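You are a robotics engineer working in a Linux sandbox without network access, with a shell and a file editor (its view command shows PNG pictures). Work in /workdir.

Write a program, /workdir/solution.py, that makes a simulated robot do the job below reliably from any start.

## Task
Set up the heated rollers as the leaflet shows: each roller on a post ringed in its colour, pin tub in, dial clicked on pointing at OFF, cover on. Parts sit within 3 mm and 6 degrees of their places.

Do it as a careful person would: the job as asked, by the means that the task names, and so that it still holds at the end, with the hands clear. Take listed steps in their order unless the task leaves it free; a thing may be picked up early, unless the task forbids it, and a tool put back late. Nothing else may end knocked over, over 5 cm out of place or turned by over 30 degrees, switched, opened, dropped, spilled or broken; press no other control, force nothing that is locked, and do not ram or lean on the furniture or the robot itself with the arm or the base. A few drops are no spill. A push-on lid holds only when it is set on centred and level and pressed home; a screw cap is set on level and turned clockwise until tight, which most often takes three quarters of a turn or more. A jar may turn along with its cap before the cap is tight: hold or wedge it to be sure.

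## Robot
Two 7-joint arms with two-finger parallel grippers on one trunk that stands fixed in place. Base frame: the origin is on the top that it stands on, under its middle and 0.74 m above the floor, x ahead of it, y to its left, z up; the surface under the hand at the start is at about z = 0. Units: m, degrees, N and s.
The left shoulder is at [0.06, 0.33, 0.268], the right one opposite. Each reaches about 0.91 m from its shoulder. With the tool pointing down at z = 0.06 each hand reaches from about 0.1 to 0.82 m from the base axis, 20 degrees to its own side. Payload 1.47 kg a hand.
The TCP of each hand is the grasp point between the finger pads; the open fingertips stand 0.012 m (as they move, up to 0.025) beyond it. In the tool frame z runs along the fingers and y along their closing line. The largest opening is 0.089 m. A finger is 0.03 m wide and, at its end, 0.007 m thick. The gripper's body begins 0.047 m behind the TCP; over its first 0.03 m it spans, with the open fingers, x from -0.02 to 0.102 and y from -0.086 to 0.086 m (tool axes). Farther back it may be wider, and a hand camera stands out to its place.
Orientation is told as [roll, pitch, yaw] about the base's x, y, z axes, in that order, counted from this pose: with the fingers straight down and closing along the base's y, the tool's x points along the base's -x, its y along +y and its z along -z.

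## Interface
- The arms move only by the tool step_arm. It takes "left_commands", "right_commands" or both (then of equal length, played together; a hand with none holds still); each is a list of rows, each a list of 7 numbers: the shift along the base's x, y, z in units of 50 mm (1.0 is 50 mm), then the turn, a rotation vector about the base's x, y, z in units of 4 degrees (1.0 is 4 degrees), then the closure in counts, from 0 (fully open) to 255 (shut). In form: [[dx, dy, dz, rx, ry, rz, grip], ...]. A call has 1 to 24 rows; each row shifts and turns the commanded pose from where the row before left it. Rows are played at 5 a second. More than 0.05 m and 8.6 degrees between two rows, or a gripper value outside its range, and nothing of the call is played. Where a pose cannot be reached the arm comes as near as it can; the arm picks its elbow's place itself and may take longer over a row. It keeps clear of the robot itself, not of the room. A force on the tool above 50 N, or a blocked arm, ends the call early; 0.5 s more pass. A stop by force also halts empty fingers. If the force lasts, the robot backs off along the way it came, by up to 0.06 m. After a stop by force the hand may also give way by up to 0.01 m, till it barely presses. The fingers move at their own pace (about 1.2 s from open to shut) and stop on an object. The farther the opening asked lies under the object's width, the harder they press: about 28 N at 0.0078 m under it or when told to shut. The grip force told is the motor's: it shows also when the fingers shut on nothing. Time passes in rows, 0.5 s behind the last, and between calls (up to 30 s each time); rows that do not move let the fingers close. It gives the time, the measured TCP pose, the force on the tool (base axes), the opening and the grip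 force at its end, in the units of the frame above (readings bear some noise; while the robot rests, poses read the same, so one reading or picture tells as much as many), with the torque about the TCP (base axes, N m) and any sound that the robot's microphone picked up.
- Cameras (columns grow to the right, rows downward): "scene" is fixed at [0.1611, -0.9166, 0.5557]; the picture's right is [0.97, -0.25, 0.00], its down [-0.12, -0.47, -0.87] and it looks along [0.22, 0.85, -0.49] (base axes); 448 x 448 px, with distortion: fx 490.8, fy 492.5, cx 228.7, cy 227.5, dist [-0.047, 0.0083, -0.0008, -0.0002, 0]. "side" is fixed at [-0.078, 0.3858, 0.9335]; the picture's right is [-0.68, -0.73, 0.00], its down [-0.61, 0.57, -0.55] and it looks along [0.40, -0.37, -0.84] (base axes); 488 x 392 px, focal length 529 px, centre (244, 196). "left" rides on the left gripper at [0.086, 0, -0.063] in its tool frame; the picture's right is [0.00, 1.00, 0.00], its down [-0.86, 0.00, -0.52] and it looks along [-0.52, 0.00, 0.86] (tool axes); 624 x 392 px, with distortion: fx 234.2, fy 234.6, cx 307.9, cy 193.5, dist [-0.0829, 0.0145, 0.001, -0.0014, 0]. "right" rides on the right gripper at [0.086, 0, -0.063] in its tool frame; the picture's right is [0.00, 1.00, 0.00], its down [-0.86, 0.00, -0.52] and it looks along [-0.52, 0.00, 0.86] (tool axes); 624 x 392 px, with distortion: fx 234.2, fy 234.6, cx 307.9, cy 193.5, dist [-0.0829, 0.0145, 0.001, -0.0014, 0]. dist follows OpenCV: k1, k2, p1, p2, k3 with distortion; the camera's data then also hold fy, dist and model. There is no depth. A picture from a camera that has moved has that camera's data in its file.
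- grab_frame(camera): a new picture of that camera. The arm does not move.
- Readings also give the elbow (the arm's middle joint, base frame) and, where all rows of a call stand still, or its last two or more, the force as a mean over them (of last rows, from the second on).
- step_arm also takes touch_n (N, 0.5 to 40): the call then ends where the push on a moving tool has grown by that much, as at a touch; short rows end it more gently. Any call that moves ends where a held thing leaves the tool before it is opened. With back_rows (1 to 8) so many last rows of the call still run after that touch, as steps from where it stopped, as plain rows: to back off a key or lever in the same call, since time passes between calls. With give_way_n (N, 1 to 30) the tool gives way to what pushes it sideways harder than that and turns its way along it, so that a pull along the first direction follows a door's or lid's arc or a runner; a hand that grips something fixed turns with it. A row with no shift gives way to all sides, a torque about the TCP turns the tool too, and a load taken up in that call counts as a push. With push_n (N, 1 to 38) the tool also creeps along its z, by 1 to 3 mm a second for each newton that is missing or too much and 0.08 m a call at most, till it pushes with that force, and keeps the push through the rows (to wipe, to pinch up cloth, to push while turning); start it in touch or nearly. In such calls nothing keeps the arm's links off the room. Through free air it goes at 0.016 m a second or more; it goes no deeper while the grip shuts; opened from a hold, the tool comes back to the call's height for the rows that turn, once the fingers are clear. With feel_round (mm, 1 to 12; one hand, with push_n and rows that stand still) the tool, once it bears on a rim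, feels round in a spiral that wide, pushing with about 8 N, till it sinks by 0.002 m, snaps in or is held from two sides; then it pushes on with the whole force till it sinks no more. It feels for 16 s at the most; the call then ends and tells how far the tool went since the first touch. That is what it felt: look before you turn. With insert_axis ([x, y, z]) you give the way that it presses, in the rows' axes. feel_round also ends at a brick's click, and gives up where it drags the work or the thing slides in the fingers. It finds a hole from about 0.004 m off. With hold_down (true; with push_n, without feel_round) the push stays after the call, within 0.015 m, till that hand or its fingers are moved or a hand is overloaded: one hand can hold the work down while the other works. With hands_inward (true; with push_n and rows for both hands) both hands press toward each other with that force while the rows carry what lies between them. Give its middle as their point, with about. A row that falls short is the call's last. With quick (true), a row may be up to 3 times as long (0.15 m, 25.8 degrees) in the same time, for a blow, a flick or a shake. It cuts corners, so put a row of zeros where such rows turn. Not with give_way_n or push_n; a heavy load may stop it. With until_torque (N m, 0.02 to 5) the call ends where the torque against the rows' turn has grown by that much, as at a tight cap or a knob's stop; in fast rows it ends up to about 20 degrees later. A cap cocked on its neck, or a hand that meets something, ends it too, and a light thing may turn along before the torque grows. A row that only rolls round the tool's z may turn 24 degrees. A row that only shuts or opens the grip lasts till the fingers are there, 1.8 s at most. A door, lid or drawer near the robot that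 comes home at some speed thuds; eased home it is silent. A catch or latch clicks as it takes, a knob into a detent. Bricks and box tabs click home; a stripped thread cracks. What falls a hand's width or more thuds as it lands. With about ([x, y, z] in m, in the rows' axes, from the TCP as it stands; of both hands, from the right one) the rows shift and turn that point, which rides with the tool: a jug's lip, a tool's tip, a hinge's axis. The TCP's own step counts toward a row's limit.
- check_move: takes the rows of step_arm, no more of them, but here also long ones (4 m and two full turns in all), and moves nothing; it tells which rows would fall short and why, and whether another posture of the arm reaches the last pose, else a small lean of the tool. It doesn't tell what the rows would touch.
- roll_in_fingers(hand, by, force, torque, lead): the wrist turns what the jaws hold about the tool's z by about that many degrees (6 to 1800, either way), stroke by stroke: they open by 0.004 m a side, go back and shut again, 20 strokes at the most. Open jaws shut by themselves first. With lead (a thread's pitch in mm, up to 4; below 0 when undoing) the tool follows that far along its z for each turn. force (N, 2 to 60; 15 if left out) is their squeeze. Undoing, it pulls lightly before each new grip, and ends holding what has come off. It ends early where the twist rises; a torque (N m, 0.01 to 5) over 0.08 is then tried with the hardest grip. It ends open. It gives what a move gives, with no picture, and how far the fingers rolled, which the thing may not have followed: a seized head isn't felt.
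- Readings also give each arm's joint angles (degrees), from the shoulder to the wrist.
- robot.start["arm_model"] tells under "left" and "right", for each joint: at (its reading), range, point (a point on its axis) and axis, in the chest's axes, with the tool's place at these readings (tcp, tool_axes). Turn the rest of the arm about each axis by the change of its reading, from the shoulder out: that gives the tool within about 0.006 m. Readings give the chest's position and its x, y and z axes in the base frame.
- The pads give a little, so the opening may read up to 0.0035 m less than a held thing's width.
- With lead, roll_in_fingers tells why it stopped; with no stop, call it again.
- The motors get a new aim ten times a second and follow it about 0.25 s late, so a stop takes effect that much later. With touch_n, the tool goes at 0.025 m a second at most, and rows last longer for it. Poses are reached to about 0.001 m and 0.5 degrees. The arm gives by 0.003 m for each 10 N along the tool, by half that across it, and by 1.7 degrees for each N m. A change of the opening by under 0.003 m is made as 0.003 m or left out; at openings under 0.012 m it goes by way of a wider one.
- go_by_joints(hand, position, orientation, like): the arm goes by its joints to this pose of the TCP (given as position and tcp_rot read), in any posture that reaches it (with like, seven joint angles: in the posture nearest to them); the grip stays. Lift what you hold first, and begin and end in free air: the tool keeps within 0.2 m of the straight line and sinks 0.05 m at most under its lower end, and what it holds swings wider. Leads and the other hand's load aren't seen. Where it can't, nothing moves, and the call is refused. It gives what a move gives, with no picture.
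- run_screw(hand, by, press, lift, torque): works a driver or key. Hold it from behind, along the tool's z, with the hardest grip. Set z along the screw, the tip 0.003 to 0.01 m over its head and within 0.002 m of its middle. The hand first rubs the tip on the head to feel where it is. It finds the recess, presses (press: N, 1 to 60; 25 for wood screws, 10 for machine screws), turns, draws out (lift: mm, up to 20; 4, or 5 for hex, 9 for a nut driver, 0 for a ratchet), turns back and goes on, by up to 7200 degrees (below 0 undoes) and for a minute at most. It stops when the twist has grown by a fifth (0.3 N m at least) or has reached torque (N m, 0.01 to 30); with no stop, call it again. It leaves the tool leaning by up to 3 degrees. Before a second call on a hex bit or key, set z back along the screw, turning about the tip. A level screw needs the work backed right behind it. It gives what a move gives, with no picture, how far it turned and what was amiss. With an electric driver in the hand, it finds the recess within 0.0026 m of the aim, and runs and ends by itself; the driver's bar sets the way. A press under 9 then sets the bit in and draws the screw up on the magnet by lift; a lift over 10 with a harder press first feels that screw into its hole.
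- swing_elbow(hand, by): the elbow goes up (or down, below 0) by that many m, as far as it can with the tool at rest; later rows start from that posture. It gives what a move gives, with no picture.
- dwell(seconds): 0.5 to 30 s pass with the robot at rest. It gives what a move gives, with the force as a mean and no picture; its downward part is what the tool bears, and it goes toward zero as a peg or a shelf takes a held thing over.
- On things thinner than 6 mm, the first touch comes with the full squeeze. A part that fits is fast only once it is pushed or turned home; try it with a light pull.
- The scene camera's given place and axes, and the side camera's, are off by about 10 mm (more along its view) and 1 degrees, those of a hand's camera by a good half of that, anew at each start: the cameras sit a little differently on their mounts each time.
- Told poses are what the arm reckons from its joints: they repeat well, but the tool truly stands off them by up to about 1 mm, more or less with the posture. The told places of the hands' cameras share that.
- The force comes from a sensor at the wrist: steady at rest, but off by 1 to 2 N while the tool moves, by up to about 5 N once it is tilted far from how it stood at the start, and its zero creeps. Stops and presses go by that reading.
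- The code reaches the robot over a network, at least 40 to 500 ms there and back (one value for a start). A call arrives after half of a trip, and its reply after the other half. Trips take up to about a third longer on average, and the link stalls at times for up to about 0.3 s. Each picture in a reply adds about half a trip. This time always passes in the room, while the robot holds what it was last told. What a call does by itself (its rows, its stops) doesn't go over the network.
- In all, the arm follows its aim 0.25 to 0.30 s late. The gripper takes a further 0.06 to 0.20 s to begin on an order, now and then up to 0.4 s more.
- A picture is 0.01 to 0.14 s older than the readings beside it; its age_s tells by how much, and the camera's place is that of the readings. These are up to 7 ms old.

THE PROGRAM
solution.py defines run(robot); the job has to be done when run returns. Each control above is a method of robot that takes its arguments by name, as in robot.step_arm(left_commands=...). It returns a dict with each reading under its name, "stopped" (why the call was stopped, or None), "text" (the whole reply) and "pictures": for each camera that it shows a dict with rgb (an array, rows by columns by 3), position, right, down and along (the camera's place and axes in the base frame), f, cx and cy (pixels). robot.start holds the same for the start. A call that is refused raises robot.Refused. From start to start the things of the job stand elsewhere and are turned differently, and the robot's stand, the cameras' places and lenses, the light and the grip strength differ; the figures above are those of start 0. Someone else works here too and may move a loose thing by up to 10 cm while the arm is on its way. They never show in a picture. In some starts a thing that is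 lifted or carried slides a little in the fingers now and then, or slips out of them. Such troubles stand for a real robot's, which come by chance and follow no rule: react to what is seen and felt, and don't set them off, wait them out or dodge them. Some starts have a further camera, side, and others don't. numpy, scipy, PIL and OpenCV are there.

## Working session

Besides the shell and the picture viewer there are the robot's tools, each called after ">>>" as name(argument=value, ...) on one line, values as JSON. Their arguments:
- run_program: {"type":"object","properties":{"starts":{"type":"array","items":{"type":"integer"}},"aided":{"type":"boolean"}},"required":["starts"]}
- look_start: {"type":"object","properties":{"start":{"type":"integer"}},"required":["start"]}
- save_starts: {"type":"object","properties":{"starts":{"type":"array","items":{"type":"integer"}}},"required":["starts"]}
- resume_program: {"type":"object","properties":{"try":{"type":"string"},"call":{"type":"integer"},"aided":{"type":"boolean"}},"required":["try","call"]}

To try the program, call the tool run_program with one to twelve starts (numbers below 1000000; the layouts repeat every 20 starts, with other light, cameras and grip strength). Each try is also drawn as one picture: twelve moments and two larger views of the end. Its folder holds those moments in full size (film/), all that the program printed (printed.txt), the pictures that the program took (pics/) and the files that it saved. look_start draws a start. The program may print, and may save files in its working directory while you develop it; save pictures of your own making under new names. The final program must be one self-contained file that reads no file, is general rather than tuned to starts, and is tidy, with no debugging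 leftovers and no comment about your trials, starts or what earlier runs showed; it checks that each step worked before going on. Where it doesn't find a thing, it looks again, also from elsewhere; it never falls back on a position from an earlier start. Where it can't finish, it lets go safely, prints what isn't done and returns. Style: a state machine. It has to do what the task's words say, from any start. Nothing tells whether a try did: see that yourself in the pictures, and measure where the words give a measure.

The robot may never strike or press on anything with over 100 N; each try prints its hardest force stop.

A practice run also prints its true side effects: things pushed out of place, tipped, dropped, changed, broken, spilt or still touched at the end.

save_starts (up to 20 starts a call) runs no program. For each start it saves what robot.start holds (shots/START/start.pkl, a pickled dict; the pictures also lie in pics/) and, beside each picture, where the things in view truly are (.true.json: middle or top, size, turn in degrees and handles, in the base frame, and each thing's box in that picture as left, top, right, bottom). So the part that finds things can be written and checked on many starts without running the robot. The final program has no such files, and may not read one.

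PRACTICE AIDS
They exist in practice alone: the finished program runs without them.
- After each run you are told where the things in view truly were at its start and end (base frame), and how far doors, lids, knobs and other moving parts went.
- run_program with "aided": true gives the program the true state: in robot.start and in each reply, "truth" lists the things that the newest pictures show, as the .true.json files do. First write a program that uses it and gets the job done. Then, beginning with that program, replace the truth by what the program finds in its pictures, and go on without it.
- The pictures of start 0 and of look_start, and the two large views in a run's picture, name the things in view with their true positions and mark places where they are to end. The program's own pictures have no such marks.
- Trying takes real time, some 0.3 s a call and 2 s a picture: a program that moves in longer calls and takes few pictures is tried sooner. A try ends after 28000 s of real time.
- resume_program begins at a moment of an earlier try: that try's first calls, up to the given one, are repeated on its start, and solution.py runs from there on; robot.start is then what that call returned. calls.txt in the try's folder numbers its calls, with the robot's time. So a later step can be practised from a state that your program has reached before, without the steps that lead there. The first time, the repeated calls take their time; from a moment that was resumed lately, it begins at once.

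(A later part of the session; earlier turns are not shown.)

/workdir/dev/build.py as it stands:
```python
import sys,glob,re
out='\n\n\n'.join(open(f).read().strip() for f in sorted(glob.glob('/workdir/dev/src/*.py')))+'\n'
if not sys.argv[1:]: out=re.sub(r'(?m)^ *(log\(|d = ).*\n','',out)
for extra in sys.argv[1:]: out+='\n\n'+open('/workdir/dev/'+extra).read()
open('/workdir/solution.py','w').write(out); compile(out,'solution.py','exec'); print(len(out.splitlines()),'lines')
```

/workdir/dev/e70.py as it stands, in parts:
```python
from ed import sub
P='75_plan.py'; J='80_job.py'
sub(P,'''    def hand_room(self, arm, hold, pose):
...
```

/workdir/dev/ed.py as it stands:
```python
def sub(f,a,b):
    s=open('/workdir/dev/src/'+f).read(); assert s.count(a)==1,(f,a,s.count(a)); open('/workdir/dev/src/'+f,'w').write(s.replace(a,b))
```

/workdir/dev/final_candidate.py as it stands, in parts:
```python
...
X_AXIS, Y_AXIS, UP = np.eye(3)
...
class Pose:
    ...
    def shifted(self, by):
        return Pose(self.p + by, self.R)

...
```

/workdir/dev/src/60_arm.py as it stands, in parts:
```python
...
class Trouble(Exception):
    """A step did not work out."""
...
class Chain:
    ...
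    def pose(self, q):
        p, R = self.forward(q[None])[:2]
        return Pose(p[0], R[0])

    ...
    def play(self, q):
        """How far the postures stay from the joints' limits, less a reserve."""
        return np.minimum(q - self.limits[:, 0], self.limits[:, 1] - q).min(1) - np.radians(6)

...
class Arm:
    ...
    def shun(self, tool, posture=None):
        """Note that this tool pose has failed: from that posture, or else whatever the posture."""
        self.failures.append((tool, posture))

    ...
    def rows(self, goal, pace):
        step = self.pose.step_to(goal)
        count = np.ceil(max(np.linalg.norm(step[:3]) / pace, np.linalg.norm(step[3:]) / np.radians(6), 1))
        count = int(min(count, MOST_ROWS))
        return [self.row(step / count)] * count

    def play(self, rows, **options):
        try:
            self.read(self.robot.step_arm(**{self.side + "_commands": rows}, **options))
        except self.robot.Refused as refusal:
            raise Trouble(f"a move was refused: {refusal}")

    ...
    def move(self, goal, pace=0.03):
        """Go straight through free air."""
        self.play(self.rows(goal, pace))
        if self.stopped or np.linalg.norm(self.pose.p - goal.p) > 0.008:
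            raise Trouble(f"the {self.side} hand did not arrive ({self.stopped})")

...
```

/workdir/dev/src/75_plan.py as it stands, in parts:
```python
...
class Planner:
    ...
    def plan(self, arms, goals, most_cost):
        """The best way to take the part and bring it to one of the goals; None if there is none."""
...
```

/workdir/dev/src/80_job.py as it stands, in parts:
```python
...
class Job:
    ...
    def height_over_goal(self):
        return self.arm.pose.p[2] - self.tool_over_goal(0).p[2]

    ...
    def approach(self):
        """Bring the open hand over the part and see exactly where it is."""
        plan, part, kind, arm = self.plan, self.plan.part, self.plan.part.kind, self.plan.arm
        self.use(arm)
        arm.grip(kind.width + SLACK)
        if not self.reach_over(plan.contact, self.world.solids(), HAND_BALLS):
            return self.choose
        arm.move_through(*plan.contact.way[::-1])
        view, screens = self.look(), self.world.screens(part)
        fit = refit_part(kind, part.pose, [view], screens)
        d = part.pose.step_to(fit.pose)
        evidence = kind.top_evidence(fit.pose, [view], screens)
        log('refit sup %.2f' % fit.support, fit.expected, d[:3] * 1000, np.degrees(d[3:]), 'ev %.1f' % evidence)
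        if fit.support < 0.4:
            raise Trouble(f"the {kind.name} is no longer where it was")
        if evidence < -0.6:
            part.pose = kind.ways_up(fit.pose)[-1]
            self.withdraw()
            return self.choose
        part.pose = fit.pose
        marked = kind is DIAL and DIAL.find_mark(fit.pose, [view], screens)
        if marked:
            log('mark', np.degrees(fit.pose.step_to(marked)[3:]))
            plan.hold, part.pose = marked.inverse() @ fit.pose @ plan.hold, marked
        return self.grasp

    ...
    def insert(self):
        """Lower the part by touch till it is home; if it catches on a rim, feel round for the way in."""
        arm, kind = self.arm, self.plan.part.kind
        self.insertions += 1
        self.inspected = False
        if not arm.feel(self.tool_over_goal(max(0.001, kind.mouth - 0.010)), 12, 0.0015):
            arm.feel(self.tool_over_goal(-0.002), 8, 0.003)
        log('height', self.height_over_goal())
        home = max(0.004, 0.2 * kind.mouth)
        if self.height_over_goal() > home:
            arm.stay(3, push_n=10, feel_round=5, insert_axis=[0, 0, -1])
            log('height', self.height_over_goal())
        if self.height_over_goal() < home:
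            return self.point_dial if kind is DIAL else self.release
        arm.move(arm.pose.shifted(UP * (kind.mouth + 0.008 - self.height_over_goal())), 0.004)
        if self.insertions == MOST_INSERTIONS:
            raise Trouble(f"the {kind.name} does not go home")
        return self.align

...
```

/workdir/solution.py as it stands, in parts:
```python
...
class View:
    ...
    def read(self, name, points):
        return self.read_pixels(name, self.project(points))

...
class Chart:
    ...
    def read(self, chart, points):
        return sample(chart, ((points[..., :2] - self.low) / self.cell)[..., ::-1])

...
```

```bash
cd /workdir/dev; python - <<'E'
from ed import sub
sub('80_job.py',"home = max(0.004, 0.2 * kind.mouth)","home = min(0.6 * kind.mouth, 0.010)")
sub('80_job.py',"        arm.move(arm.pose.shifted(UP * (kind.mouth + 0.008 - self.height_over_goal())), 0.004)\n","        arm.play(arm.rows(arm.pose.shifted(UP * (kind.mouth + 0.012 - self.height_over_goal())), 0.004))\n")
sub('80_job.py',"""        if fit.support < 0.4:
            raise Trouble(f"the {kind.name} is no longer where it was")
""","""        if fit.support < 0.4:
            arm.shun(plan.contact.tool)
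            raise Trouble(f"the {kind.name} is not to be seen where it was")
""")
E
grep -n 'has_failed' src/*.py; sed -n 1,215p src/75_plan.py
```

```text
src/60_arm.py:215:    def has_failed(self, tool, posture=None):
src/75_plan.py:128:        if abs(tool.R[2, 1]) > 0.42 or tool.axis[2] > 0.1 or arm.has_failed(tool):
src/75_plan.py:168:            if gap[k] > 0.005 and not arm.has_failed(tools[i], q[k]):

# ---------------------------------------------------------------- planning

ROLLS = [Pose(R=turn(UP * np.radians(15 * k))) for k in range(24)]
ALL_HEADINGS = np.radians(np.arange(0, 360, 30))
SLACK, LEAST_GAP, CLEAR_OF_COLUMN = 0.010, 0.002, 0.21
HOVER, OVER_BINS, CLEAR_HEIGHT = 0.05, 0.135, 0.155


@lru_cache(maxsize=None)
def holds(kind, lying):
    """The ways to hold such a part to put it down upright or lying, the surest first:
    each a cost and the tool's pose in the part's frame."""
    tip, found = tip_reach(kind.width), []
    line = np.outer(np.arange(kind.grip_low + 0.0005, kind.height, 0.001), UP)
    body = np.concatenate([solid.skin(0.008) for solid in kind.solids(Pose())])
    best_tilt, best_height = (90, kind.height / 2) if lying else (0, kind.height)
    for tilt in range(-150, 181, 15):
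        R = turn(Y_AXIS * np.radians(tilt)) @ TOOL_DOWN
        sine, cosine = np.abs(R[[0, 2], 2])
        # The shallower bites let the pads' corners pass the axis of a lying part and yet stay off the table.
        dips = [kind.radius - 0.0035] * int(sine > 0.4) + [0.0055] * int(sine > 0.8)
        for dip, bite in [(1, 0.010)] + [(dip, (dip - 0.016 * cosine) / sine) for dip in dips]:
            ways = []
            for anchor in line[::-1]:
                hold = Pose(anchor + R[:, 2] * (bite - tip), R)
                x, _, z = hold.local(line).T
                touching = line[(np.abs(x) < 0.013) & (z < tip - 0.002) & (z > tip - 0.038), 2]
                lowest = hold.at(UP * tip)[2] - 0.016 * sine
                if (len(touching) >= 6 and (abs(tilt) >= 90 or lying or lowest > kind.grip_low + 0.003)
                        and distances(PALM_SOLIDS, hold.local(body)).min() > 0.006):
                    cost = (abs(abs(tilt) - best_tilt) / 30 + 0.7 * (tilt < 0) + 0.1 * max(0, 20 - len(touching))
                            + 20 * max(0, abs(touching.mean() - best_height) - 0.010) + 0.7 * (dip < 0.006))
                    ways.append((cost, hold))
            lower = ways[len(ways) * (5 if lying else 3) // 6:]
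            found += sorted(ways, key=lambda way: way[0])[:1] + lower[:len(ways) > 20]
    return sorted(found, key=lambda way: way[0])


def load_balls(kind, hold):
    """The hand's balls together with some that cover the part in it, even if that swivels."""
    solid = kind.solids(hold.inverse())[0]
    half = solid.half if isinstance(solid, Box) else solid.half[[0, 0, 1]]
    counts = np.ceil(half / half.min()).astype(int)
    middles = solid.pose.at(grid(*[(2 * np.arange(n) + 1 - n) * h / n for h, n in zip(half, counts)]))
    return np.r_[HAND_BALLS, np.c_[middles, np.full(len(middles), 1.3 * half.min())], [[*PADS.p, 0.7 * kind.height]]]


def from_column(place):
    """The level line from the nearer column's axis to the place."""
    return (place - LEFT_COLUMN_FOOT * (1, np.copysign(1, place[1]), 0)) * (1, 1, 0)


def is_near_column(tool):
    return np.linalg.norm(from_column(tool.p)) < CLEAR_OF_COLUMN


def hover_over(tool, steep):
    """The tool drawn back from a part: straight up if steep, else square to the fingers' closing line
    and away from a near column."""
    away, across = from_column(tool.p), tool.R[:, 1]
    back = UP + 0.7 * unit(away) * ramp(np.linalg.norm(away), 0.16, 0.10)
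    return tool.shifted(HOVER * (UP if steep else unit(back - across * (across @ back))))


def lift_needed(tool, kind=None, hold=None):
    """How far the tool has to rise till neither the hand nor the part that it holds can meet the parts on the table."""
    points = [tool.at(gripper_skin(50))]
    if kind:
        dangling = tool.at([PADS.p]) - 0.85 * kind.height * UP
        points += [dangling] + [solid.corners() for solid in kind.solids(tool @ hold.inverse())]
    return max(0, CLEAR_HEIGHT - np.concatenate(points)[:, 2].min())


def way_up(tool, steep, *load):
    """Three tool poses that lead from a part to free air. Near a column they lead forward too;
    if steep, only once above the bins."""
    hover = hover_over(tool, steep)
    bend = hover.shifted(UP * max(0, OVER_BINS - hover.p[2]) * steep)
    x, y, _ = from_column(bend.p)
    forward = np.sqrt(CLEAR_OF_COLUMN ** 2 - y ** 2) - x if is_near_column(bend) else 0
    return hover, bend, bend.shifted([forward, 0, lift_needed(bend, *load)])


def end_view_poses(part, screens):
    """Yields lists of tool poses from which the camera sees an end of the part, the best views first."""
    ends = [(part.pose.at(UP * z), sign * part.pose.axis) for sign, z in ((1, part.kind.height), (-1, 0))]
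    for end, outward in sorted(ends, key=lambda end: abs(end[0][0] + 0.2 * end[1][0] - 0.35)):
        for distance, lift in ((0.26, 0.9), (0.33, 0.8), (0.3, 1.4)) if outward[2] > -0.3 else ():
            eyes = [end + distance * unit(outward + lift * UP + aside * np.cross(UP, outward))
                    for aside in (0, 0.5, -0.5)]
            eyes = [eye for eye in eyes if not any(crosses(solid, end[None], eye, 0.004)[0] for solid in screens)]
            if eyes:
                yield [tool for eye in eyes for tool in view_poses(eye, end, ALL_HEADINGS)]


class Contact:
    """The tool's pose where it takes or leaves a part, its way up from there, and the posture at that way's top."""

    def __init__(self, tool, steep, way, posture, cost):
        self.tool, self.steep, self.way, self.posture, self.cost = tool, steep, way, posture, cost


class Plan:
    """An arm takes the part at the contact, with the tool at hold in the part's frame, and brings it to the goal."""

    def __init__(self, part, arm, hold, contact, goal, cost):
        self.part, self.arm, self.hold, self.contact, self.goal, self.cost = part, arm, hold, contact, goal, cost


class Planner:
    """Finds how to move one part among everything else."""

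    def __init__(self, world, part, robot_parts, tight):
        """robot_parts tells for each arm what of the robot is in its way.
        If they are drawn tight, the robot is asked about each pose near a column."""
        self.part, self.kind, self.robot_parts, self.tight = part, part.kind, robot_parts, tight
        self.floor = [TABLE] + world.boards + heater_solids(world.heater)[:1]
        self.solids = world.furnishings + heater_solids(world.heater)[1:] + world.part_solids(part) + [BACK_WALL]
        width = round(self.kind.width * 1000)
        closed = gripper_skin(width)
        self.skin = np.r_[gripper_skin(width + round(SLACK * 1000)), closed[closed[:, 2] > 0.015]]

    def hand_room(self, arm, hold, pose, least_gap):
        """The least gap round the hand on its way down to the part at this pose, and whether that way is steep.
        The gap is -1 if the hand comes too near anything or the part would meet something on that way."""
        tool = pose @ hold
        if abs(tool.R[2, 1]) > 0.42 or tool.axis[2] > 0.1 or arm.has_failed(tool):
            return -1, False
        skin = tool.at(self.skin)
        if distances(self.floor, skin[skin[:, 2] < BODY_TOP + 0.003]).min(initial=1) < 1.15 * least_gap:
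            return -1, False
        body = self.kind.solids(pose)[0]
        around = [solid for solid in self.solids + self.floor if body.distance(solid.pose.p) > 0]
        for steep in (False, True) if is_near_column(tool) else (False,):
            way = np.array([stop.p for stop in (tool, *way_up(tool, steep))]) - tool.p
            gap = swept_gap(self.solids + self.robot_parts[arm], skin, way, least_gap)
            way[0] = 0.4 * way[1]
            if gap > least_gap and swept_gap(around, body.skin(0.016), way, -0.004) > -0.004:
                return gap, steep
        return -1, False

    def contacts(self, arm, hold, pose, rolls, least_gap=LEAST_GAP):
        """The best contacts, cheapest first, for these rolls of the hold about the part at this pose.
        Their keys are the roll and whether the wrist is flipped, which can't be changed with a load."""
        tools = [pose @ ROLLS[roll] @ hold for roll in rolls]
        rooms = [self.hand_room(arm, ROLLS[roll] @ hold, pose, least_gap) for roll in rolls]
        gaps, steeps = map(np.array, zip(*rooms))
        usable = np.flatnonzero(gaps > least_gap)
        if not len(usable):
            return {}
        owner, q = arm.chain.postures(np.array([tools[i].p for i in usable]), np.array([tools[i].R for i in usable]))
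        if not len(q):
            return {}
        owner = usable[owner]
        ways = {i: way_up(tools[i], steeps[i], self.kind, hold) for i in usable}
        solids = self.solids + self.robot_parts[arm] + self.floor
        strain, gap = arm.chain.strain(q), np.inf
        for shift in np.diff([[stop.p for stop in (tools[i], *ways[i])] for i in owner], axis=1).transpose(1, 0, 2):
            if shift.any():
                q, gap_now = arm.chain.follow(q, shift, solids)
                gap = np.minimum(gap, gap_now)
        cost = (np.maximum(strain, arm.chain.strain(q)) + 2 * ramp(gaps[owner], 0.012, 0) ** 2 + 2 * ramp(gap, 0.03, 0)
                + 0.1 * np.abs(q - arm.posture).max(1))
        found = {}
        for k in np.argsort(cost):
            i = owner[k]
            if gap[k] > 0.005 and not arm.has_failed(tools[i], q[k]):
                found.setdefault((rolls[i], is_flipped(q[k])), Contact(tools[i], steeps[i], ways[i], q[k], cost[k]))
        return {key: contact for key, contact in found.items()
                if not (self.tight and is_near_column(contact.tool)) or arm.can_reach(contact.tool)}

    def leaves(self, arm, hold, goal):
        """The rolls and contacts at which the arm can leave at the goal the part that it holds now.
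        If there are none with room to spare, the fingers may come right up to what is there."""
        for least_gap in (LEAST_GAP, -0.001):
            contacts = self.contacts(arm, hold, goal.pose, self.kind.alike, least_gap)
            found = [(roll, contact) for (roll, flipped), contact in contacts.items()
                     if flipped == is_flipped(arm.posture)]
            if found:
                return found
        return []

    def join(self, arm, hold, hold_cost, takes, leaves, goal, most_cost):
        """The cheapest plan of a take and a leave that fit each other and have an open way between them, or None."""
        pairs = [(hold_cost + take.cost + leave.cost, roll, take, leave)
                 for (roll, flipped), take in takes.items() for (end_roll, end_flipped), leave in leaves.items()
                 if flipped == end_flipped and (end_roll - roll) % 24 in self.kind.alike]
        solids = self.solids + self.robot_parts[arm] + [TABLE, ANY_PART]
        for cost, roll, take, leave in sorted(pairs, key=lambda pair: pair[0])[:3]:
            balls = load_balls(self.kind, ROLLS[roll] @ hold)
            if cost < most_cost and any(arm.chain.routes(take.posture, leave.posture, solids, balls)):
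                return Plan(self.part, arm, ROLLS[roll] @ hold, take, goal, cost)
        return None

    def plan(self, arms, goals, most_cost):
        """The best way to take the part and bring it to one of the goals; None if there is none."""
        best = None
        for hold_cost, hold in holds(self.kind, goals[0].pose.tilt > 45) if goals else ():
            if hold_cost + 1.2 > most_cost:
                break
            for arm in arms:
                takes = self.contacts(arm, hold, self.part.pose, self.kind.grips)
                for goal in goals if takes else ():
                    leaves = self.contacts(arm, hold, goal.pose, self.kind.grips)
                    plan = self.join(arm, hold, hold_cost, takes, leaves, goal, most_cost)
                    if plan:
                        best, most_cost = plan, plan.cost
                        break
                if best and best.cost < hold_cost + 2:
                    break
        return best
```

```bash
cd /workdir/dev; python build.py; cd ..; diff dev/final_028.py solution.py; python -c "import ast,sys; ast.parse(open('solution.py').read()); import solution"; rm -rf __pycache__
```

```text
2305 lines
2126c2126,2127
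<             raise Trouble(f"the {kind.name} is no longer where it was")
---
>             arm.shun(plan.contact.tool)
>             raise Trouble(f"the {kind.name} is not to be seen where it was")
2187c2188
<         home = max(0.004, 0.2 * kind.mouth)
---
>         home = min(0.6 * kind.mouth, 0.010)
2192c2193
<         arm.move(arm.pose.shifted(UP * (kind.mouth + 0.008 - self.height_over_goal())), 0.004)
---
>         arm.play(arm.rows(arm.pose.shifted(UP * (kind.mouth + 0.012 - self.height_over_goal())), 0.004))
```

>>> run_program(starts=[2004,2028,2050,2072,2094,2115,2138,2159,2171,2183,2205,2221], aided=false)

```text
start 2004: the program ran to its end; ended at 1095 s after 626 calls; force stops 0; side effects: none; picture: runs/030_start2004/film.png
truly, at the start (base frame, m): roller heater middle [0.275, -0.138, 0.051], turned 0.0 degrees; pink hair roller middle [0.499, 0.291, 0.019], turned 88.0 degrees; pink hair roller middle [0.322, 0.182, 0.042], turned -37.0 degrees; pink hair roller middle [0.189, 0.281, 0.019], turned -84.0 degrees; purple hair roller middle [0.392, 0.241, 0.042], turned 44.0 degrees; purple hair roller middle [0.422, 0.102, 0.042], turned -90.0 degrees; purple hair roller middle [0.258, 0.234, 0.042], turned -90.0 degrees; purple hair roller middle [0.167, 0.09, 0.034], turned -83.0 degrees; teal hair roller middle [0.399, 0.178, 0.042], turned -113.0 degrees; teal hair roller middle [0.324, 0.301, 0.042], turned -130.0 degrees; teal hair roller middle [0.356, 0.083, 0.042], turned 123.0 degrees; teal hair roller middle [0.31, 0.252, 0.042], turned 100.0 degrees; pin tub middle [0.244, -0.396, 0.033], turned -172.0 degrees; roller cover middle [0.399, -0.451, 0.065], turned -90.0 degrees; heat dial middle [0.236,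 -0.555, 0.017], turned 116.0 degrees; roller set leaflet middle [0.595, -0.06, 0.133], turned -96.0 degrees
truly, at the end (base frame, m): roller heater middle [0.275, -0.138, 0.051], turned 0.0 degrees; pink hair roller middle [0.233, -0.081, 0.084], turned -162.0 degrees; pink hair roller middle [0.162, -0.081, 0.084], turned -44.0 degrees; pink hair roller middle [0.303, -0.082, 0.084], turned -107.0 degrees; purple hair roller middle [0.149, -0.139, 0.084], turned 36.0 degrees; purple hair roller middle [0.317, -0.14, 0.084], turned -113.0 degrees; purple hair roller middle [0.261, -0.14, 0.084], turned -71.0 degrees; purple hair roller middle [0.205, -0.14, 0.084], turned -54.0 degrees; teal hair roller middle [0.317, -0.196, 0.084], turned -107.0 degrees; teal hair roller middle [0.26, -0.196, 0.084], turned 132.0 degrees; teal hair roller middle [0.204, -0.196, 0.084], turned -179.0 degrees; teal hair roller middle [0.148, -0.195, 0.084], turned 129.0 degrees; pin tub middle [0.4, -0.086, 0.067], turned -146.0 degrees; roller cover middle [0.234, -0.137, 0.099], turned 0.0 degrees; heat dial middle [0.398, -0.188, 0.051], turned 0.0 degrees; pink t-shirt middle [0.388, 0.481, 0.048], its own corners (two of the hem, then the upper outer ends) [[0.38, 0.575, 0.008], [0.407, 0.471, 0.006], [0.259, 0.561, 0.016], [0.448, 0.55, 0.005]], the middle of its top edge [0.356, 0.37, 0.008], 12% lying open
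carry: the left hand did not arrive (stopped in row 5 (left hand): the held thing left the tool; the commanded pose is now the measured one)
approach: the pink roller is not to be seen where it was
The heated rollers are set up.

start 2028: the program ran to its end; ended at 1910 s after 1036 calls; force stops 0; side effects: none; picture: runs/030_start2028/film.png
truly, at the start (base frame, m): roller heater middle [0.338, -0.185, 0.051], turned -88.0 degrees; pink hair roller middle [0.403, 0.257, 0.042], turned 5.0 degrees; pink hair roller middle [0.358, 0.102, 0.042], turned 1.0 degrees; pink hair roller middle [0.283, 0.251, 0.042], turned 75.0 degrees; purple hair roller middle [0.496, 0.199, 0.016], turned -100.0 degrees; purple hair roller middle [0.424, 0.085, 0.042], turned -128.0 degrees; purple hair roller middle [0.191, 0.197, 0.016], turned 90.0 degrees; purple hair roller middle [0.2, 0.089, 0.034], turned -175.0 degrees; teal hair roller middle [0.438, 0.135, 0.042], turned 5.0 degrees; teal hair roller middle [0.34, 0.25, 0.042], turned -90.0 degrees; teal hair roller middle [0.354, 0.053, 0.042], turned 144.0 degrees; teal hair roller middle [0.356, 0.173, 0.042], turned -36.0 degrees; pin tub middle [0.24, -0.476, 0.033], turned -78.0 degrees; roller cover middle [0.399, -0.501, 0.065], turned -90.0 degrees; heat dial middle [0.241, -0.557, 0.017], turned 18.0 degrees; roller set leaflet middle [0.61, -0.175, 0.133], turned -90.0 degrees
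truly, at the end (base frame, m): roller heater middle [0.338, -0.185, 0.051], turned -88.0 degrees; pink hair roller middle [0.39, -0.071, 0.084], turned -7.0 degrees; pink hair roller middle [0.395, -0.211, 0.084], turned 13.0 degrees; pink hair roller middle [0.392, -0.14, 0.084], turned -7.0 degrees; purple hair roller middle [0.597, 0.071, 0.016], turned 101.0 degrees; purple hair roller middle [0.334, -0.115, 0.084], turned -142.0 degrees; purple hair roller middle [0.337, -0.227, 0.084], turned 0.0 degrees; purple hair roller middle [0.331, -0.059, 0.084], turned 155.0 degrees; teal hair roller middle [0.276, -0.062, 0.084], turned 1.0 degrees; teal hair roller middle [0.278, -0.117, 0.084], turned -100.0 degrees; teal hair roller middle [0.281, -0.229, 0.084], turned 161.0 degrees; teal hair roller middle [0.279, -0.173, 0.084], turned -40.0 degrees; pin tub middle [0.24, -0.476, 0.033], turned -78.0 degrees; roller cover middle [0.399, -0.501, 0.065], turned -90.0 degrees; heat dial middle [0.241, -0.557, 0.017], turned 18.0 degrees; pink t-shirt middle [0.388, 0.431, 0.048], its own corners (two of the hem, then the upper outer ends) [[0.38, 0.525, 0.008], [0.407, 0.421, 0.006], [0.259, 0.511, 0.016], [0.448, 0.5, 0.005]], the middle of its top edge [0.355, 0.32, 0.008], 12% lying open
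carry: the left arm was stopped on its way (stopped (left hand): the held thing left the tool; the commanded pose is now the measured one)
choose_harder: no purple roller can be reached
choose_harder: no purple roller can be reached
choose_harder: no purple roller can be reached
choose_harder: no purple roller can be reached
choose_harder: no purple roller can be reached
choose_harder: no purple roller can be reached
choose_harder: no purple roller can be reached
choose_harder: no purple roller can be reached
choose_harder: no purple roller can be reached
choose_harder: no purple roller can be reached
choose_harder: no purple roller can be reached
choose_harder: no purple roller can be reached
choose_harder: no purple roller can be reached
choose_harder: no purple roller can be reached
Not done: purple roller, pin tub, dial, cover

start 2050: the program ran to its end; ended at 1009 s after 589 calls; force stops 0; side effects: none; picture: runs/030_start2050/film.png
truly, at the start (base frame, m): roller heater middle [0.29, -0.125, 0.051], turned -90.0 degrees; pink hair roller middle [0.443, 0.313, 0.019], turned 98.0 degrees; pink hair roller middle [0.29, 0.168, 0.042], turned -90.0 degrees; pink hair roller middle [0.237, 0.318, 0.042], turned -66.0 degrees; purple hair roller middle [0.372, 0.234, 0.042], turned -90.0 degrees; purple hair roller middle [0.34, 0.103, 0.042], turned 0.0 degrees; purple hair roller middle [0.256, 0.222, 0.042], turned 166.0 degrees; purple hair roller middle [0.134, 0.086, 0.016], turned 92.0 degrees; teal hair roller middle [0.366, 0.155, 0.042], turned -16.0 degrees; teal hair roller middle [0.29, 0.3, 0.042], turned -90.0 degrees; teal hair roller middle [0.283, 0.059, 0.038], turned -41.0 degrees; teal hair roller middle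 [0.31, 0.23, 0.042], turned -24.0 degrees; pin tub middle [0.194, -0.365, 0.033], turned -3.0 degrees; roller cover middle [0.349, -0.451, 0.065], turned -90.0 degrees; heat dial middle [0.212, -0.493, 0.017], turned -57.0 degrees; roller set leaflet middle [0.552, -0.076, 0.133], turned -93.0 degrees
truly, at the end (base frame, m): roller heater middle [0.29, -0.125, 0.051], turned -90.0 degrees; pink hair roller middle [0.346, -0.153, 0.084], turned -93.0 degrees; pink hair roller middle [0.346, -0.083, 0.084], turned -146.0 degrees; pink hair roller middle [0.346, -0.013, 0.084], turned -118.0 degrees; purple hair roller middle [0.288, -0.055, 0.084], turned -129.0 degrees; purple hair roller middle [0.288, -0.111, 0.084], turned -3.0 degrees; purple hair roller middle [0.288, 0.001, 0.084], turned 122.0 degrees; purple hair roller middle [0.288, -0.167, 0.084], turned -60.0 degrees; teal hair roller middle [0.232, -0.055, 0.084], turned -22.0 degrees; teal hair roller middle [0.232, 0.001, 0.084], turned -180.0 degrees; teal hair roller middle [0.232, -0.167, 0.084], turned -165.0 degrees; teal hair roller middle [0.232, -0.111, 0.084], turned -32.0 degrees; pin tub middle [0.343, -0.249, 0.067], turned -40.0 degrees; roller cover middle [0.291, -0.084, 0.099], turned -90.0 degrees; heat dial middle [0.24, -0.249, 0.051], turned -90.0 degrees; pink t-shirt middle [0.338, 0.481, 0.048], its own corners (two of the hem, then the upper outer ends) [[0.33, 0.575, 0.008], [0.357, 0.471, 0.006], [0.209, 0.561, 0.016], [0.398, 0.55, 0.005]], the middle of its top edge [0.306, 0.37, 0.008], 12% lying open
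carry: the left hand did not arrive (stopped in row 4 (left hand): the held thing left the tool; the commanded pose is now the measured one)
The heated rollers are set up.

start 2072: the program ran to its end; ended at 751 s after 504 calls; force stops 0; side effects: none; picture: runs/030_start2072/film.png
truly, at the start (base frame, m): roller heater middle [0.34, -0.128, 0.051], turned -95.0 degrees; pink hair roller middle [0.422, 0.3, 0.042], turned -90.0 degrees; pink hair roller middle [0.343, 0.186, 0.042], turned 74.0 degrees; pink hair roller middle [0.258, 0.3, 0.042], turned -90.0 degrees; purple hair roller middle [0.454, 0.224, 0.042], turned 26.0 degrees; purple hair roller middle [0.499, 0.085, 0.016], turned -90.0 degrees; purple hair roller middle [0.304, 0.246, 0.042], turned 11.0 degrees; purple hair roller middle [0.195, 0.153, 0.034], turned -168.0 degrees; teal hair roller middle [0.409, 0.163, 0.042], turned -38.0 degrees; teal hair roller middle [0.32, 0.315, 0.042], turned 135.0 degrees; teal hair roller middle [0.34, 0.102, 0.042], turned -90.0 degrees; teal hair roller middle [0.375, 0.241, 0.042], turned 166.0 degrees; pin tub middle [0.245, -0.386, 0.033], turned -90.0 degrees; roller cover middle [0.399, -0.458, 0.065], turned -90.0 degrees; heat dial middle [0.26, -0.486, 0.017], turned -98.0 degrees; roller board middle [0.34, 0.201, 0.004], turned -90.0 degrees
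truly, at the end (base frame, m): roller heater middle [0.34, -0.128, 0.051], turned -95.0 degrees; pink hair roller middle [0.399, -0.091, 0.084], turned -142.0 degrees; pink hair roller middle [0.394, -0.161, 0.084], turned -12.0 degrees; pink hair roller middle [0.406, -0.021, 0.084], turned -135.0 degrees; purple hair roller middle [0.349, -0.002, 0.084], turned -11.0 degrees; purple hair roller middle [0.335, -0.169, 0.084], turned 31.0 degrees; purple hair roller middle [0.344, -0.058, 0.084], turned -29.0 degrees; purple hair roller middle [0.34, -0.114, 0.084], turned 125.0 degrees; teal hair roller middle [0.283, -0.109, 0.084], turned -97.0 degrees; teal hair roller middle [0.294, 0.003, 0.084], turned 126.0 degrees; teal hair roller middle [0.278, -0.165, 0.084], turned -86.0 degrees; teal hair roller middle [0.289, -0.053, 0.084], turned 155.0 degrees; pin tub middle [0.382, -0.256, 0.067], turned -97.0 degrees; roller cover middle [0.344, -0.086, 0.099], turned -96.0 degrees; heat dial middle [0.279, -0.247, 0.051], turned -95.0 degrees; pink t-shirt middle [0.388, 0.481, 0.048], its own corners (two of the hem, then the upper outer ends) [[0.38, 0.575, 0.008], [0.407, 0.471, 0.006], [0.259, 0.561, 0.016], [0.448, 0.55, 0.005]], the middle of its top edge [0.356, 0.37, 0.008], 12% lying open
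The heated rollers are set up.

start 2094: the program ran to its end; ended at 748 s after 505 calls; force stops 0; side effects: none; picture: runs/030_start2094/film.png
truly, at the start (base frame, m): roller heater middle [0.236, -0.073, 0.051], turned -95.0 degrees; pink hair roller middle [0.349, 0.349, 0.042], turned 149.0 degrees; pink hair roller middle [0.317, 0.219, 0.042], turned -9.0 degrees; pink hair roller middle [0.208, 0.35, 0.042], turned -90.0 degrees; purple hair roller middle [0.447, 0.291, 0.016], turned -86.0 degrees; purple hair roller middle [0.337, 0.157, 0.042], turned -127.0 degrees; purple hair roller middle [0.208, 0.284, 0.042], turned -90.0 degrees; purple hair roller middle [0.104, 0.151, 0.034], turned -166.0 degrees; teal hair roller middle [0.372, 0.218, 0.042], turned -90.0 degrees; teal hair roller middle [0.289, 0.387, 0.04], turned -80.0 degrees; teal hair roller middle [0.256, 0.141, 0.042], turned -10.0 degrees; teal hair roller middle [0.278, 0.308, 0.042], turned -122.0 degrees; pin tub middle [0.173, -0.383, 0.033], turned 129.0 degrees; roller cover middle [0.349, -0.401, 0.065], turned -90.0 degrees; heat dial middle [0.17, -0.456, 0.017], turned -101.0 degrees; roller set leaflet middle [0.558, -0.036, 0.133], turned -91.0 degrees
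truly, at the end (base frame, m): roller heater middle [0.237, -0.073, 0.051], turned -95.0 degrees; pink hair roller middle [0.296, -0.036, 0.084], turned 84.0 degrees; pink hair roller middle [0.29, -0.106, 0.084], turned -20.0 degrees; pink hair roller middle [0.301, 0.033, 0.084], turned -144.0 degrees; purple hair roller middle [0.231, -0.115, 0.084], turned 28.0 degrees; purple hair roller middle [0.24, -0.003, 0.084], turned -138.0 degrees; purple hair roller middle [0.245, 0.053, 0.084], turned -143.0 degrees; purple hair roller middle [0.235, -0.059, 0.084], turned -175.0 degrees; teal hair roller middle [0.19, 0.057, 0.084], turned -142.0 degrees; teal hair roller middle [0.175, -0.11, 0.084], turned 4.0 degrees; teal hair roller middle [0.18, -0.055, 0.084], turned -21.0 degrees; teal hair roller middle [0.185, 0.001, 0.084], turned -180.0 degrees; pin tub middle [0.278, -0.201, 0.067], turned 163.0 degrees; roller cover middle [0.24, -0.032, 0.099], turned -95.0 degrees; heat dial middle [0.176, -0.192, 0.051], turned -97.0 degrees; pink t-shirt middle [0.338, 0.531, 0.048], its own corners (two of the hem, then the upper outer ends) [[0.329, 0.625, 0.008], [0.357, 0.521, 0.006], [0.209, 0.612, 0.016], [0.397, 0.6, 0.005]], the middle of its top edge [0.305, 0.421, 0.008], 12% lying open
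The heated rollers are set up.

start 2115: the program ran to its end; ended at 854 s after 534 calls; force stops 0; side effects: none; picture: runs/030_start2115/film.png
truly, at the start (base frame, m): roller heater middle [0.299, -0.071, 0.051], turned -177.0 degrees; pink hair roller middle [0.422, 0.35, 0.042], turned -90.0 degrees; pink hair roller middle [0.34, 0.218, 0.042], turned -90.0 degrees; pink hair roller middle [0.258, 0.35, 0.042], turned -90.0 degrees; purple hair roller middle [0.422, 0.284, 0.042], turned -90.0 degrees; purple hair roller middle [0.438, 0.077, 0.016], turned -149.0 degrees; purple hair roller middle [0.258, 0.284, 0.042], turned -90.0 degrees; purple hair roller middle [0.258, 0.152, 0.042], turned -90.0 degrees; teal hair roller middle [0.451, 0.222, 0.042], turned -43.0 degrees; teal hair roller middle [0.34, 0.35, 0.042], turned -90.0 degrees; teal hair roller middle [0.328, 0.127, 0.042], turned 70.0 degrees; teal hair roller middle [0.344, 0.266, 0.042], turned -1.0 degrees; pin tub middle [0.223, -0.318, 0.033], turned -47.0 degrees; roller cover middle [0.451, -0.413, 0.065], turned 175.0 degrees; heat dial middle [0.234, -0.496, 0.017], turned 46.0 degrees; roller set leaflet middle [0.603, -0.049, 0.133], turned -90.0 degrees
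truly, at the end (base frame, m): roller heater middle [0.299, -0.071, 0.051], turned -177.0 degrees; pink hair roller middle [0.414, -0.12, 0.084], turned -98.0 degrees; pink hair roller middle [0.274, -0.128, 0.084], turned -103.0 degrees; pink hair roller middle [0.344, -0.124, 0.084], turned -156.0 degrees; purple hair roller middle [0.424, -0.061, 0.084], turned -121.0 degrees; purple hair roller middle [0.257, -0.071, 0.084], turned -58.0 degrees; purple hair roller middle [0.313, -0.067, 0.084], turned -176.0 degrees; purple hair roller middle [0.369, -0.065, 0.084], turned -58.0 degrees; teal hair roller middle [0.309, -0.012, 0.084], turned -51.0 degrees; teal hair roller middle [0.365, -0.009, 0.084], turned -99.0 degrees; teal hair roller middle [0.254, -0.015, 0.084], turned 63.0 degrees; teal hair roller middle [0.421, -0.005, 0.084], turned -63.0 degrees; pin tub middle [0.179, -0.13, 0.067], turned 3.0 degrees; roller cover middle [0.342, -0.068, 0.099], turned -177.0 degrees; heat dial middle [0.172, -0.028, 0.051], turned -177.0 degrees; pink t-shirt middle [0.388, 0.531, 0.048], its own corners (two of the hem, then the upper outer ends) [[0.38, 0.625, 0.008], [0.407, 0.521, 0.006], [0.259, 0.611, 0.016], [0.448, 0.6, 0.005]], the middle of its top edge [0.356, 0.42, 0.008], 12% lying open
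The heated rollers are set up.

start 2138: the program ran to its end; ended at 964 s after 537 calls; force stops 0; side effects: none; picture: runs/030_start2138/film.png
truly, at the start (base frame, m): roller heater middle [0.278, 0.033, 0.051], turned 158.0 degrees; pink hair roller middle [0.448, 0.436, 0.042], turned -15.0 degrees; pink hair roller middle [0.316, 0.337, 0.042], turned 87.0 degrees; pink hair roller middle [0.276, 0.467, 0.042], turned 153.0 degrees; purple hair roller middle [0.422, 0.384, 0.042], turned -90.0 degrees; purple hair roller middle [0.422, 0.252, 0.042], turned -90.0 degrees; purple hair roller middle [0.258, 0.384, 0.042], turned -90.0 degrees; purple hair roller middle [0.187, 0.284, 0.016], turned -84.0 degrees; teal hair roller middle [0.422, 0.318, 0.042], turned -90.0 degrees; teal hair roller middle [0.34, 0.45, 0.042], turned -90.0 degrees; teal hair roller middle [0.31, 0.188, 0.012], turned -177.0 degrees; teal hair roller middle [0.35, 0.393, 0.042], turned 38.0 degrees; pin tub middle [0.26, -0.179, 0.033], turned 171.0 degrees; roller cover middle [0.399, -0.301, 0.065], turned -90.0 degrees; heat dial middle [0.232, -0.271, 0.017], turned 164.0 degrees; pink t-shirt middle [0.388, 0.631, 0.048], its own corners (two of the hem, then the upper outer ends) [[0.38, 0.725, 0.008], [0.407, 0.621, 0.006], [0.259, 0.711, 0.016], [0.448, 0.7, 0.005]], the middle of its top edge [0.356, 0.52, 0.008], 12% lying open
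truly, at the end (base frame, m): roller heater middle [0.278, 0.033, 0.051], turned 158.0 degrees; pink hair roller middle [0.296, -0.034, 0.084], turned -139.0 degrees; pink hair roller middle [0.231, -0.009, 0.084], turned 78.0 degrees; pink hair roller middle [0.361, -0.06, 0.084], turned 50.0 degrees; purple hair roller middle [0.396, -0.011, 0.084], turned 172.0 degrees; purple hair roller middle [0.291, 0.03, 0.084], turned -105.0 degrees; purple hair roller middle [0.344, 0.009, 0.084], turned -147.0 degrees; purple hair roller middle [0.239, 0.05, 0.084], turned 29.0 degrees; teal hair roller middle [0.312, 0.082, 0.084], turned -162.0 degrees; teal hair roller middle [0.417, 0.041, 0.084], turned 171.0 degrees; teal hair roller middle [0.26, 0.102, 0.084], turned 176.0 degrees; teal hair roller middle [0.364, 0.061, 0.084], turned 24.0 degrees; pin tub middle [0.144, 0.031, 0.067], turned -139.0 degrees; roller cover middle [0.318, 0.018, 0.099], turned -22.0 degrees; heat dial middle [0.181, 0.125, 0.051], turned 158.0 degrees; pink t-shirt middle [0.388, 0.631, 0.048], its own corners (two of the hem, then the upper outer ends) [[0.38, 0.725, 0.008], [0.407, 0.621, 0.006], [0.259, 0.711, 0.016], [0.448, 0.7, 0.005]], the middle of its top edge [0.356, 0.52, 0.008], 12% lying open
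The heated rollers are set up.

start 2159: the program ran to its end; ended at 859 s after 489 calls; force stops 0; side effects: none; picture: runs/030_start2159/film.png
truly, at the start (base frame, m): roller heater middle [0.386, 0.026, 0.051], turned 92.0 degrees; pink hair roller middle [0.422, 0.45, 0.042], turned -90.0 degrees; pink hair roller middle [0.331, 0.311, 0.042], turned 53.0 degrees; pink hair roller middle [0.287, 0.456, 0.042], turned 1.0 degrees; purple hair roller middle [0.402, 0.339, 0.042], turned -19.0 degrees; purple hair roller middle [0.448, 0.263, 0.042], turned 112.0 degrees; purple hair roller middle [0.258, 0.384, 0.042], turned -90.0 degrees; purple hair roller middle [0.243, 0.27, 0.042], turned 47.0 degrees; teal hair roller middle [0.497, 0.319, 0.012], turned -84.0 degrees; teal hair roller middle [0.34, 0.45, 0.042], turned -90.0 degrees; teal hair roller middle [0.316, 0.24, 0.042], turned -170.0 degrees; teal hair roller middle [0.324, 0.407, 0.042], turned -30.0 degrees; pin tub middle [0.223, -0.178, 0.033], turned 149.0 degrees; roller cover middle [0.399, -0.301, 0.065], turned -90.0 degrees; heat dial middle [0.247, -0.343, 0.017], turned -43.0 degrees; pink t-shirt middle [0.388, 0.631, 0.048], its own corners (two of the hem, then the upper outer ends) [[0.38, 0.725, 0.008], [0.407, 0.621, 0.006], [0.259, 0.711, 0.016], [0.448, 0.7, 0.005]], the middle of its top edge [0.356, 0.52, 0.008], 12% lying open
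truly, at the end (base frame, m): roller heater middle [0.386, 0.026, 0.051], turned 92.0 degrees; pink hair roller middle [0.332, -0.018, 0.084], turned -106.0 degrees; pink hair roller middle [0.328, 0.051, 0.084], turned 46.0 degrees; pink hair roller middle [0.335, -0.089, 0.084], turned -12.0 degrees; purple hair roller middle [0.391, -0.044, 0.084], turned -48.0 degrees; purple hair roller middle [0.386, 0.068, 0.084], turned 115.0 degrees; purple hair roller middle [0.394, -0.1, 0.084], turned -149.0 degrees; purple hair roller middle [0.388, 0.012, 0.084], turned 63.0 degrees; teal hair roller middle [0.442, 0.07, 0.084], turned 167.0 degrees; teal hair roller middle [0.45, -0.097, 0.084], turned -119.0 degrees; teal hair roller middle [0.445, 0.014, 0.084], turned -143.0 degrees; teal hair roller middle [0.447, -0.042, 0.084], turned -80.0 degrees; pin tub middle [0.329, 0.147, 0.067], turned 162.0 degrees; roller cover middle [0.388, -0.017, 0.099], turned -88.0 degrees; pink t-shirt middle [0.388, 0.631, 0.048], its own corners (two of the hem, then the upper outer ends) [[0.38, 0.725, 0.008], [0.407, 0.621, 0.006], [0.259, 0.711, 0.016], [0.448, 0.7, 0.005]], the middle of its top edge [0.356, 0.52, 0.008], 12% lying open; blue scarf middle [0.369, -0.529, 0.027], its own corners [[0.435, -0.459, 0.004], [0.279, -0.467, 0.004], [0.283, -0.576, 0.004], [0.465, -0.604, 0.006]], 28% lying open
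The heated rollers are set up.

start 2171: the program ran to its end; ended at 854 s after 535 calls; force stops 0; side effects: none; picture: runs/030_start2171/film.png
truly, at the start (base frame, m): roller heater middle [0.295, -0.092, 0.051], turned -14.0 degrees; pink hair roller middle [0.422, 0.35, 0.042], turned -90.0 degrees; pink hair roller middle [0.36, 0.218, 0.042], turned -73.0 degrees; pink hair roller middle [0.258, 0.35, 0.042], turned -90.0 degrees; purple hair roller middle [0.398, 0.281, 0.042], turned -120.0 degrees; purple hair roller middle [0.44, 0.142, 0.042], turned 90.0 degrees; purple hair roller middle [0.183, 0.291, 0.016], turned 88.0 degrees; purple hair roller middle [0.265, 0.184, 0.042], turned -86.0 degrees; teal hair roller middle [0.45, 0.22, 0.042], turned -118.0 degrees; teal hair roller middle [0.342, 0.335, 0.042], turned -99.0 degrees; teal hair roller middle [0.351, 0.09, 0.012], turned -3.0 degrees; teal hair roller middle [0.333, 0.276, 0.042], turned -138.0 degrees; pin tub middle [0.254, -0.286, 0.033], turned -11.0 degrees; roller cover middle [0.429, -0.414, 0.065], turned 9.0 degrees; heat dial middle [0.252, -0.367, 0.017], turned -91.0 degrees; roller set leaflet middle [0.61, -0.075, 0.133], turned -90.0 degrees
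truly, at the end (base frame, m): roller heater middle [0.294, -0.093, 0.051], turned -14.0 degrees; pink hair roller middle [0.199, -0.011, 0.084], turned 137.0 degrees; pink hair roller middle [0.335, -0.046, 0.084], turned -78.0 degrees; pink hair roller middle [0.267, -0.028, 0.084], turned -135.0 degrees; purple hair roller middle [0.172, -0.064, 0.084], turned 164.0 degrees; purple hair roller middle [0.28, -0.091, 0.084], turned 50.0 degrees; purple hair roller middle [0.334, -0.105, 0.084], turned 27.0 degrees; purple hair roller middle [0.226, -0.077, 0.084], turned -77.0 degrees; teal hair roller middle [0.267, -0.146, 0.084], turned -121.0 degrees; teal hair roller middle [0.212, -0.132, 0.084], turned -108.0 degrees; teal hair roller middle [0.157, -0.118, 0.084], turned 90.0 degrees; teal hair roller middle [0.32, -0.159, 0.084], turned 123.0 degrees; pin tub middle [0.427, -0.073, 0.067], turned -15.0 degrees; roller cover middle [0.255, -0.083, 0.099], turned -14.0 degrees; heat dial middle [0.402, -0.172, 0.051], turned -16.0 degrees; pink t-shirt middle [0.388, 0.531, 0.048], its own corners (two of the hem, then the upper outer ends) [[0.38, 0.625, 0.008], [0.407, 0.521, 0.006], [0.259, 0.611, 0.016], [0.448, 0.6, 0.005]], the middle of its top edge [0.356, 0.42, 0.008], 12% lying open
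The heated rollers are set up.

start 2183: the program ran to its end; ended at 936 s after 526 calls; force stops 0; side effects: none; picture: runs/030_start2183/film.png
truly, at the start (base frame, m): roller heater middle [0.262, -0.154, 0.051], turned -4.0 degrees; pink hair roller middle [0.422, 0.25, 0.042], turned -90.0 degrees; pink hair roller middle [0.362, 0.144, 0.042], turned 2.0 degrees; pink hair roller middle [0.178, 0.252, 0.019], turned -91.0 degrees; purple hair roller middle [0.422, 0.184, 0.042], turned -90.0 degrees; purple hair roller middle [0.387, 0.051, 0.042], turned -67.0 degrees; purple hair roller middle [0.258, 0.184, 0.042], turned -90.0 degrees; purple hair roller middle [0.261, 0.071, 0.042], turned 3.0 degrees; teal hair roller middle [0.412, 0.137, 0.042], turned 75.0 degrees; teal hair roller middle [0.33, 0.261, 0.042], turned -41.0 degrees; teal hair roller middle [0.32, 0.05, 0.042], turned 31.0 degrees; teal hair roller middle [0.348, 0.208, 0.042], turned 147.0 degrees; pin tub middle [0.243, -0.457, 0.033], turned -168.0 degrees; roller cover middle [0.399, -0.501, 0.065], turned -90.0 degrees; heat dial middle [0.267, -0.56, 0.017], turned -56.0 degrees; roller board middle [0.34, 0.151, 0.004], turned -90.0 degrees
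truly, at the end (base frame, m): roller heater middle [0.262, -0.155, 0.051], turned -4.0 degrees; pink hair roller middle [0.154, -0.092, 0.084], turned -73.0 degrees; pink hair roller middle [0.224, -0.096, 0.084], turned -12.0 degrees; pink hair roller middle [0.293, -0.1, 0.084], turned 13.0 degrees; purple hair roller middle [0.192, -0.152, 0.084], turned 168.0 degrees; purple hair roller middle [0.304, -0.159, 0.084], turned -107.0 degrees; purple hair roller middle [0.136, -0.148, 0.084], turned 8.0 degrees; purple hair roller middle [0.247, -0.156, 0.084], turned 12.0 degrees; teal hair roller middle [0.189, -0.208, 0.084], turned -75.0 degrees; teal hair roller middle [0.245, -0.212, 0.084], turned -103.0 degrees; teal hair roller middle [0.132, -0.205, 0.084], turned -136.0 degrees; teal hair roller middle [0.301, -0.215, 0.084], turned 158.0 degrees; pin tub middle [0.389, -0.109, 0.067], turned -95.0 degrees; roller cover middle [0.221, -0.153, 0.099], turned -4.0 degrees; heat dial middle [0.382, -0.212, 0.051], turned -6.0 degrees; pink t-shirt middle [0.388, 0.431, 0.048], its own corners (two of the hem, then the upper outer ends) [[0.38, 0.525, 0.008], [0.407, 0.421, 0.006], [0.259, 0.511, 0.016], [0.448, 0.5, 0.005]], the middle of its top edge [0.355, 0.32, 0.008], 12% lying open
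The heated rollers are set up.

start 2205: the program ran to its end; ended at 1230 s after 720 calls; force stops 0; side effects: none; picture: runs/030_start2205/film.png
truly, at the start (base frame, m): roller heater middle [0.282, -0.145, 0.051], turned -7.0 degrees; pink hair roller middle [0.422, 0.3, 0.042], turned -90.0 degrees; pink hair roller middle [0.374, 0.164, 0.042], turned -94.0 degrees; pink hair roller middle [0.191, 0.33, 0.019], turned 69.0 degrees; purple hair roller middle [0.491, 0.232, 0.016], turned -90.0 degrees; purple hair roller middle [0.492, 0.115, 0.016], turned -89.0 degrees; purple hair roller middle [0.246, 0.247, 0.042], turned 17.0 degrees; purple hair roller middle [0.136, 0.15, 0.034], turned -85.0 degrees; teal hair roller middle [0.422, 0.168, 0.042], turned -90.0 degrees; teal hair roller middle [0.306, 0.273, 0.042], turned -18.0 degrees; teal hair roller middle [0.314, 0.09, 0.042], turned -156.0 degrees; teal hair roller middle [0.314, 0.222, 0.042], turned 87.0 degrees; pin tub middle [0.245, -0.381, 0.033], turned -90.0 degrees; roller cover middle [0.399, -0.451, 0.065], turned -90.0 degrees; heat dial middle [0.211, -0.551, 0.015], turned 90.0 degrees; roller set leaflet middle [0.61, -0.125, 0.133], turned -90.0 degrees
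truly, at the end (base frame, m): roller heater middle [0.282, -0.145, 0.051], turned -7.0 degrees; pink hair roller middle [0.179, -0.075, 0.084], turned -105.0 degrees; pink hair roller middle [0.248, -0.085, 0.084], turned -101.0 degrees; pink hair roller middle [0.317, -0.093, 0.084], turned 70.0 degrees; purple hair roller middle [0.213, -0.139, 0.084], turned -72.0 degrees; purple hair roller middle [0.157, -0.131, 0.084], turned -152.0 degrees; purple hair roller middle [0.268, -0.146, 0.084], turned -40.0 degrees; purple hair roller middle [0.324, -0.153, 0.084], turned -141.0 degrees; teal hair roller middle [0.206, -0.194, 0.084], turned -151.0 degrees; teal hair roller middle [0.261, -0.201, 0.084], turned 36.0 degrees; teal hair roller middle [0.15, -0.186, 0.084], turned -176.0 degrees; teal hair roller middle [0.317, -0.208, 0.084], turned -12.0 degrees; pin tub middle [0.412, -0.109, 0.067], turned -44.0 degrees; roller cover middle [0.242, -0.139, 0.099], turned -7.0 degrees; heat dial middle [0.399, -0.211, 0.051], turned -8.0 degrees; pink t-shirt middle [0.388, 0.481, 0.048], its own corners (two of the hem, then the upper outer ends) [[0.38, 0.575, 0.008], [0.407, 0.471, 0.006], [0.259, 0.561, 0.016], [0.448, 0.55, 0.005]], the middle of its top edge [0.356, 0.37, 0.008], 12% lying open
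approach: the pink roller is not to be seen where it was
inspect: something does not sit right on the heater
The heated rollers are set up.

start 2221: the program ran to its end; ended at 820 s after 490 calls; force stops 0; side effects: none; picture: runs/030_start2221/film.png
truly, at the start (base frame, m): roller heater middle [0.343, -0.087, 0.051], turned -87.0 degrees; pink hair roller middle [0.422, 0.35, 0.042], turned -90.0 degrees; pink hair roller middle [0.312, 0.226, 0.042], turned -134.0 degrees; pink hair roller middle [0.285, 0.36, 0.042], turned 35.0 degrees; purple hair roller middle [0.43, 0.256, 0.042], turned 107.0 degrees; purple hair roller middle [0.404, 0.131, 0.042], turned 30.0 degrees; purple hair roller middle [0.258, 0.284, 0.042], turned -90.0 degrees; purple hair roller middle [0.239, 0.176, 0.042], turned 125.0 degrees; teal hair roller middle [0.42, 0.197, 0.042], turned -171.0 degrees; teal hair roller middle [0.36, 0.346, 0.042], turned -19.0 degrees; teal hair roller middle [0.32, 0.103, 0.033], turned 115.0 degrees; teal hair roller middle [0.376, 0.265, 0.042], turned -80.0 degrees; pin tub middle [0.245, -0.331, 0.033], turned -90.0 degrees; roller cover middle [0.399, -0.401, 0.065], turned -90.0 degrees; heat dial middle [0.266, -0.447, 0.017], turned 161.0 degrees; roller board middle [0.34, 0.251, 0.004], turned -90.0 degrees
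truly, at the end (base frame, m): roller heater middle [0.343, -0.087, 0.051], turned -87.0 degrees; pink hair roller middle [0.398, -0.043, 0.084], turned -141.0 degrees; pink hair roller middle [0.401, -0.113, 0.084], turned 143.0 degrees; pink hair roller middle [0.394, 0.027, 0.084], turned -18.0 degrees; purple hair roller middle [0.335, 0.038, 0.084], turned 81.0 degrees; purple hair roller middle [0.341, -0.074, 0.084], turned 27.0 degrees; purple hair roller middle [0.338, -0.018, 0.084], turned -49.0 degrees; purple hair roller middle [0.343, -0.129, 0.084], turned 106.0 degrees; teal hair roller middle [0.279, 0.035, 0.084], turned 149.0 degrees; teal hair roller middle [0.282, -0.021, 0.084], turned -73.0 degrees; teal hair roller middle [0.288, -0.132, 0.084], turned -68.0 degrees; teal hair roller middle [0.284, -0.077, 0.084], turned -89.0 degrees; pin tub middle [0.402, -0.208, 0.067], turned -43.0 degrees; roller cover middle [0.342, -0.047, 0.099], turned -87.0 degrees; heat dial middle [0.3, -0.214, 0.051], turned -87.0 degrees; pink t-shirt middle [0.388, 0.531, 0.048], its own corners (two of the hem, then the upper outer ends) [[0.379, 0.625, 0.008], [0.407, 0.521, 0.006], [0.259, 0.612, 0.016], [0.447, 0.6, 0.005]], the middle of its top edge [0.355, 0.421, 0.008], 12% lying open
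The heated rollers are set up.
```

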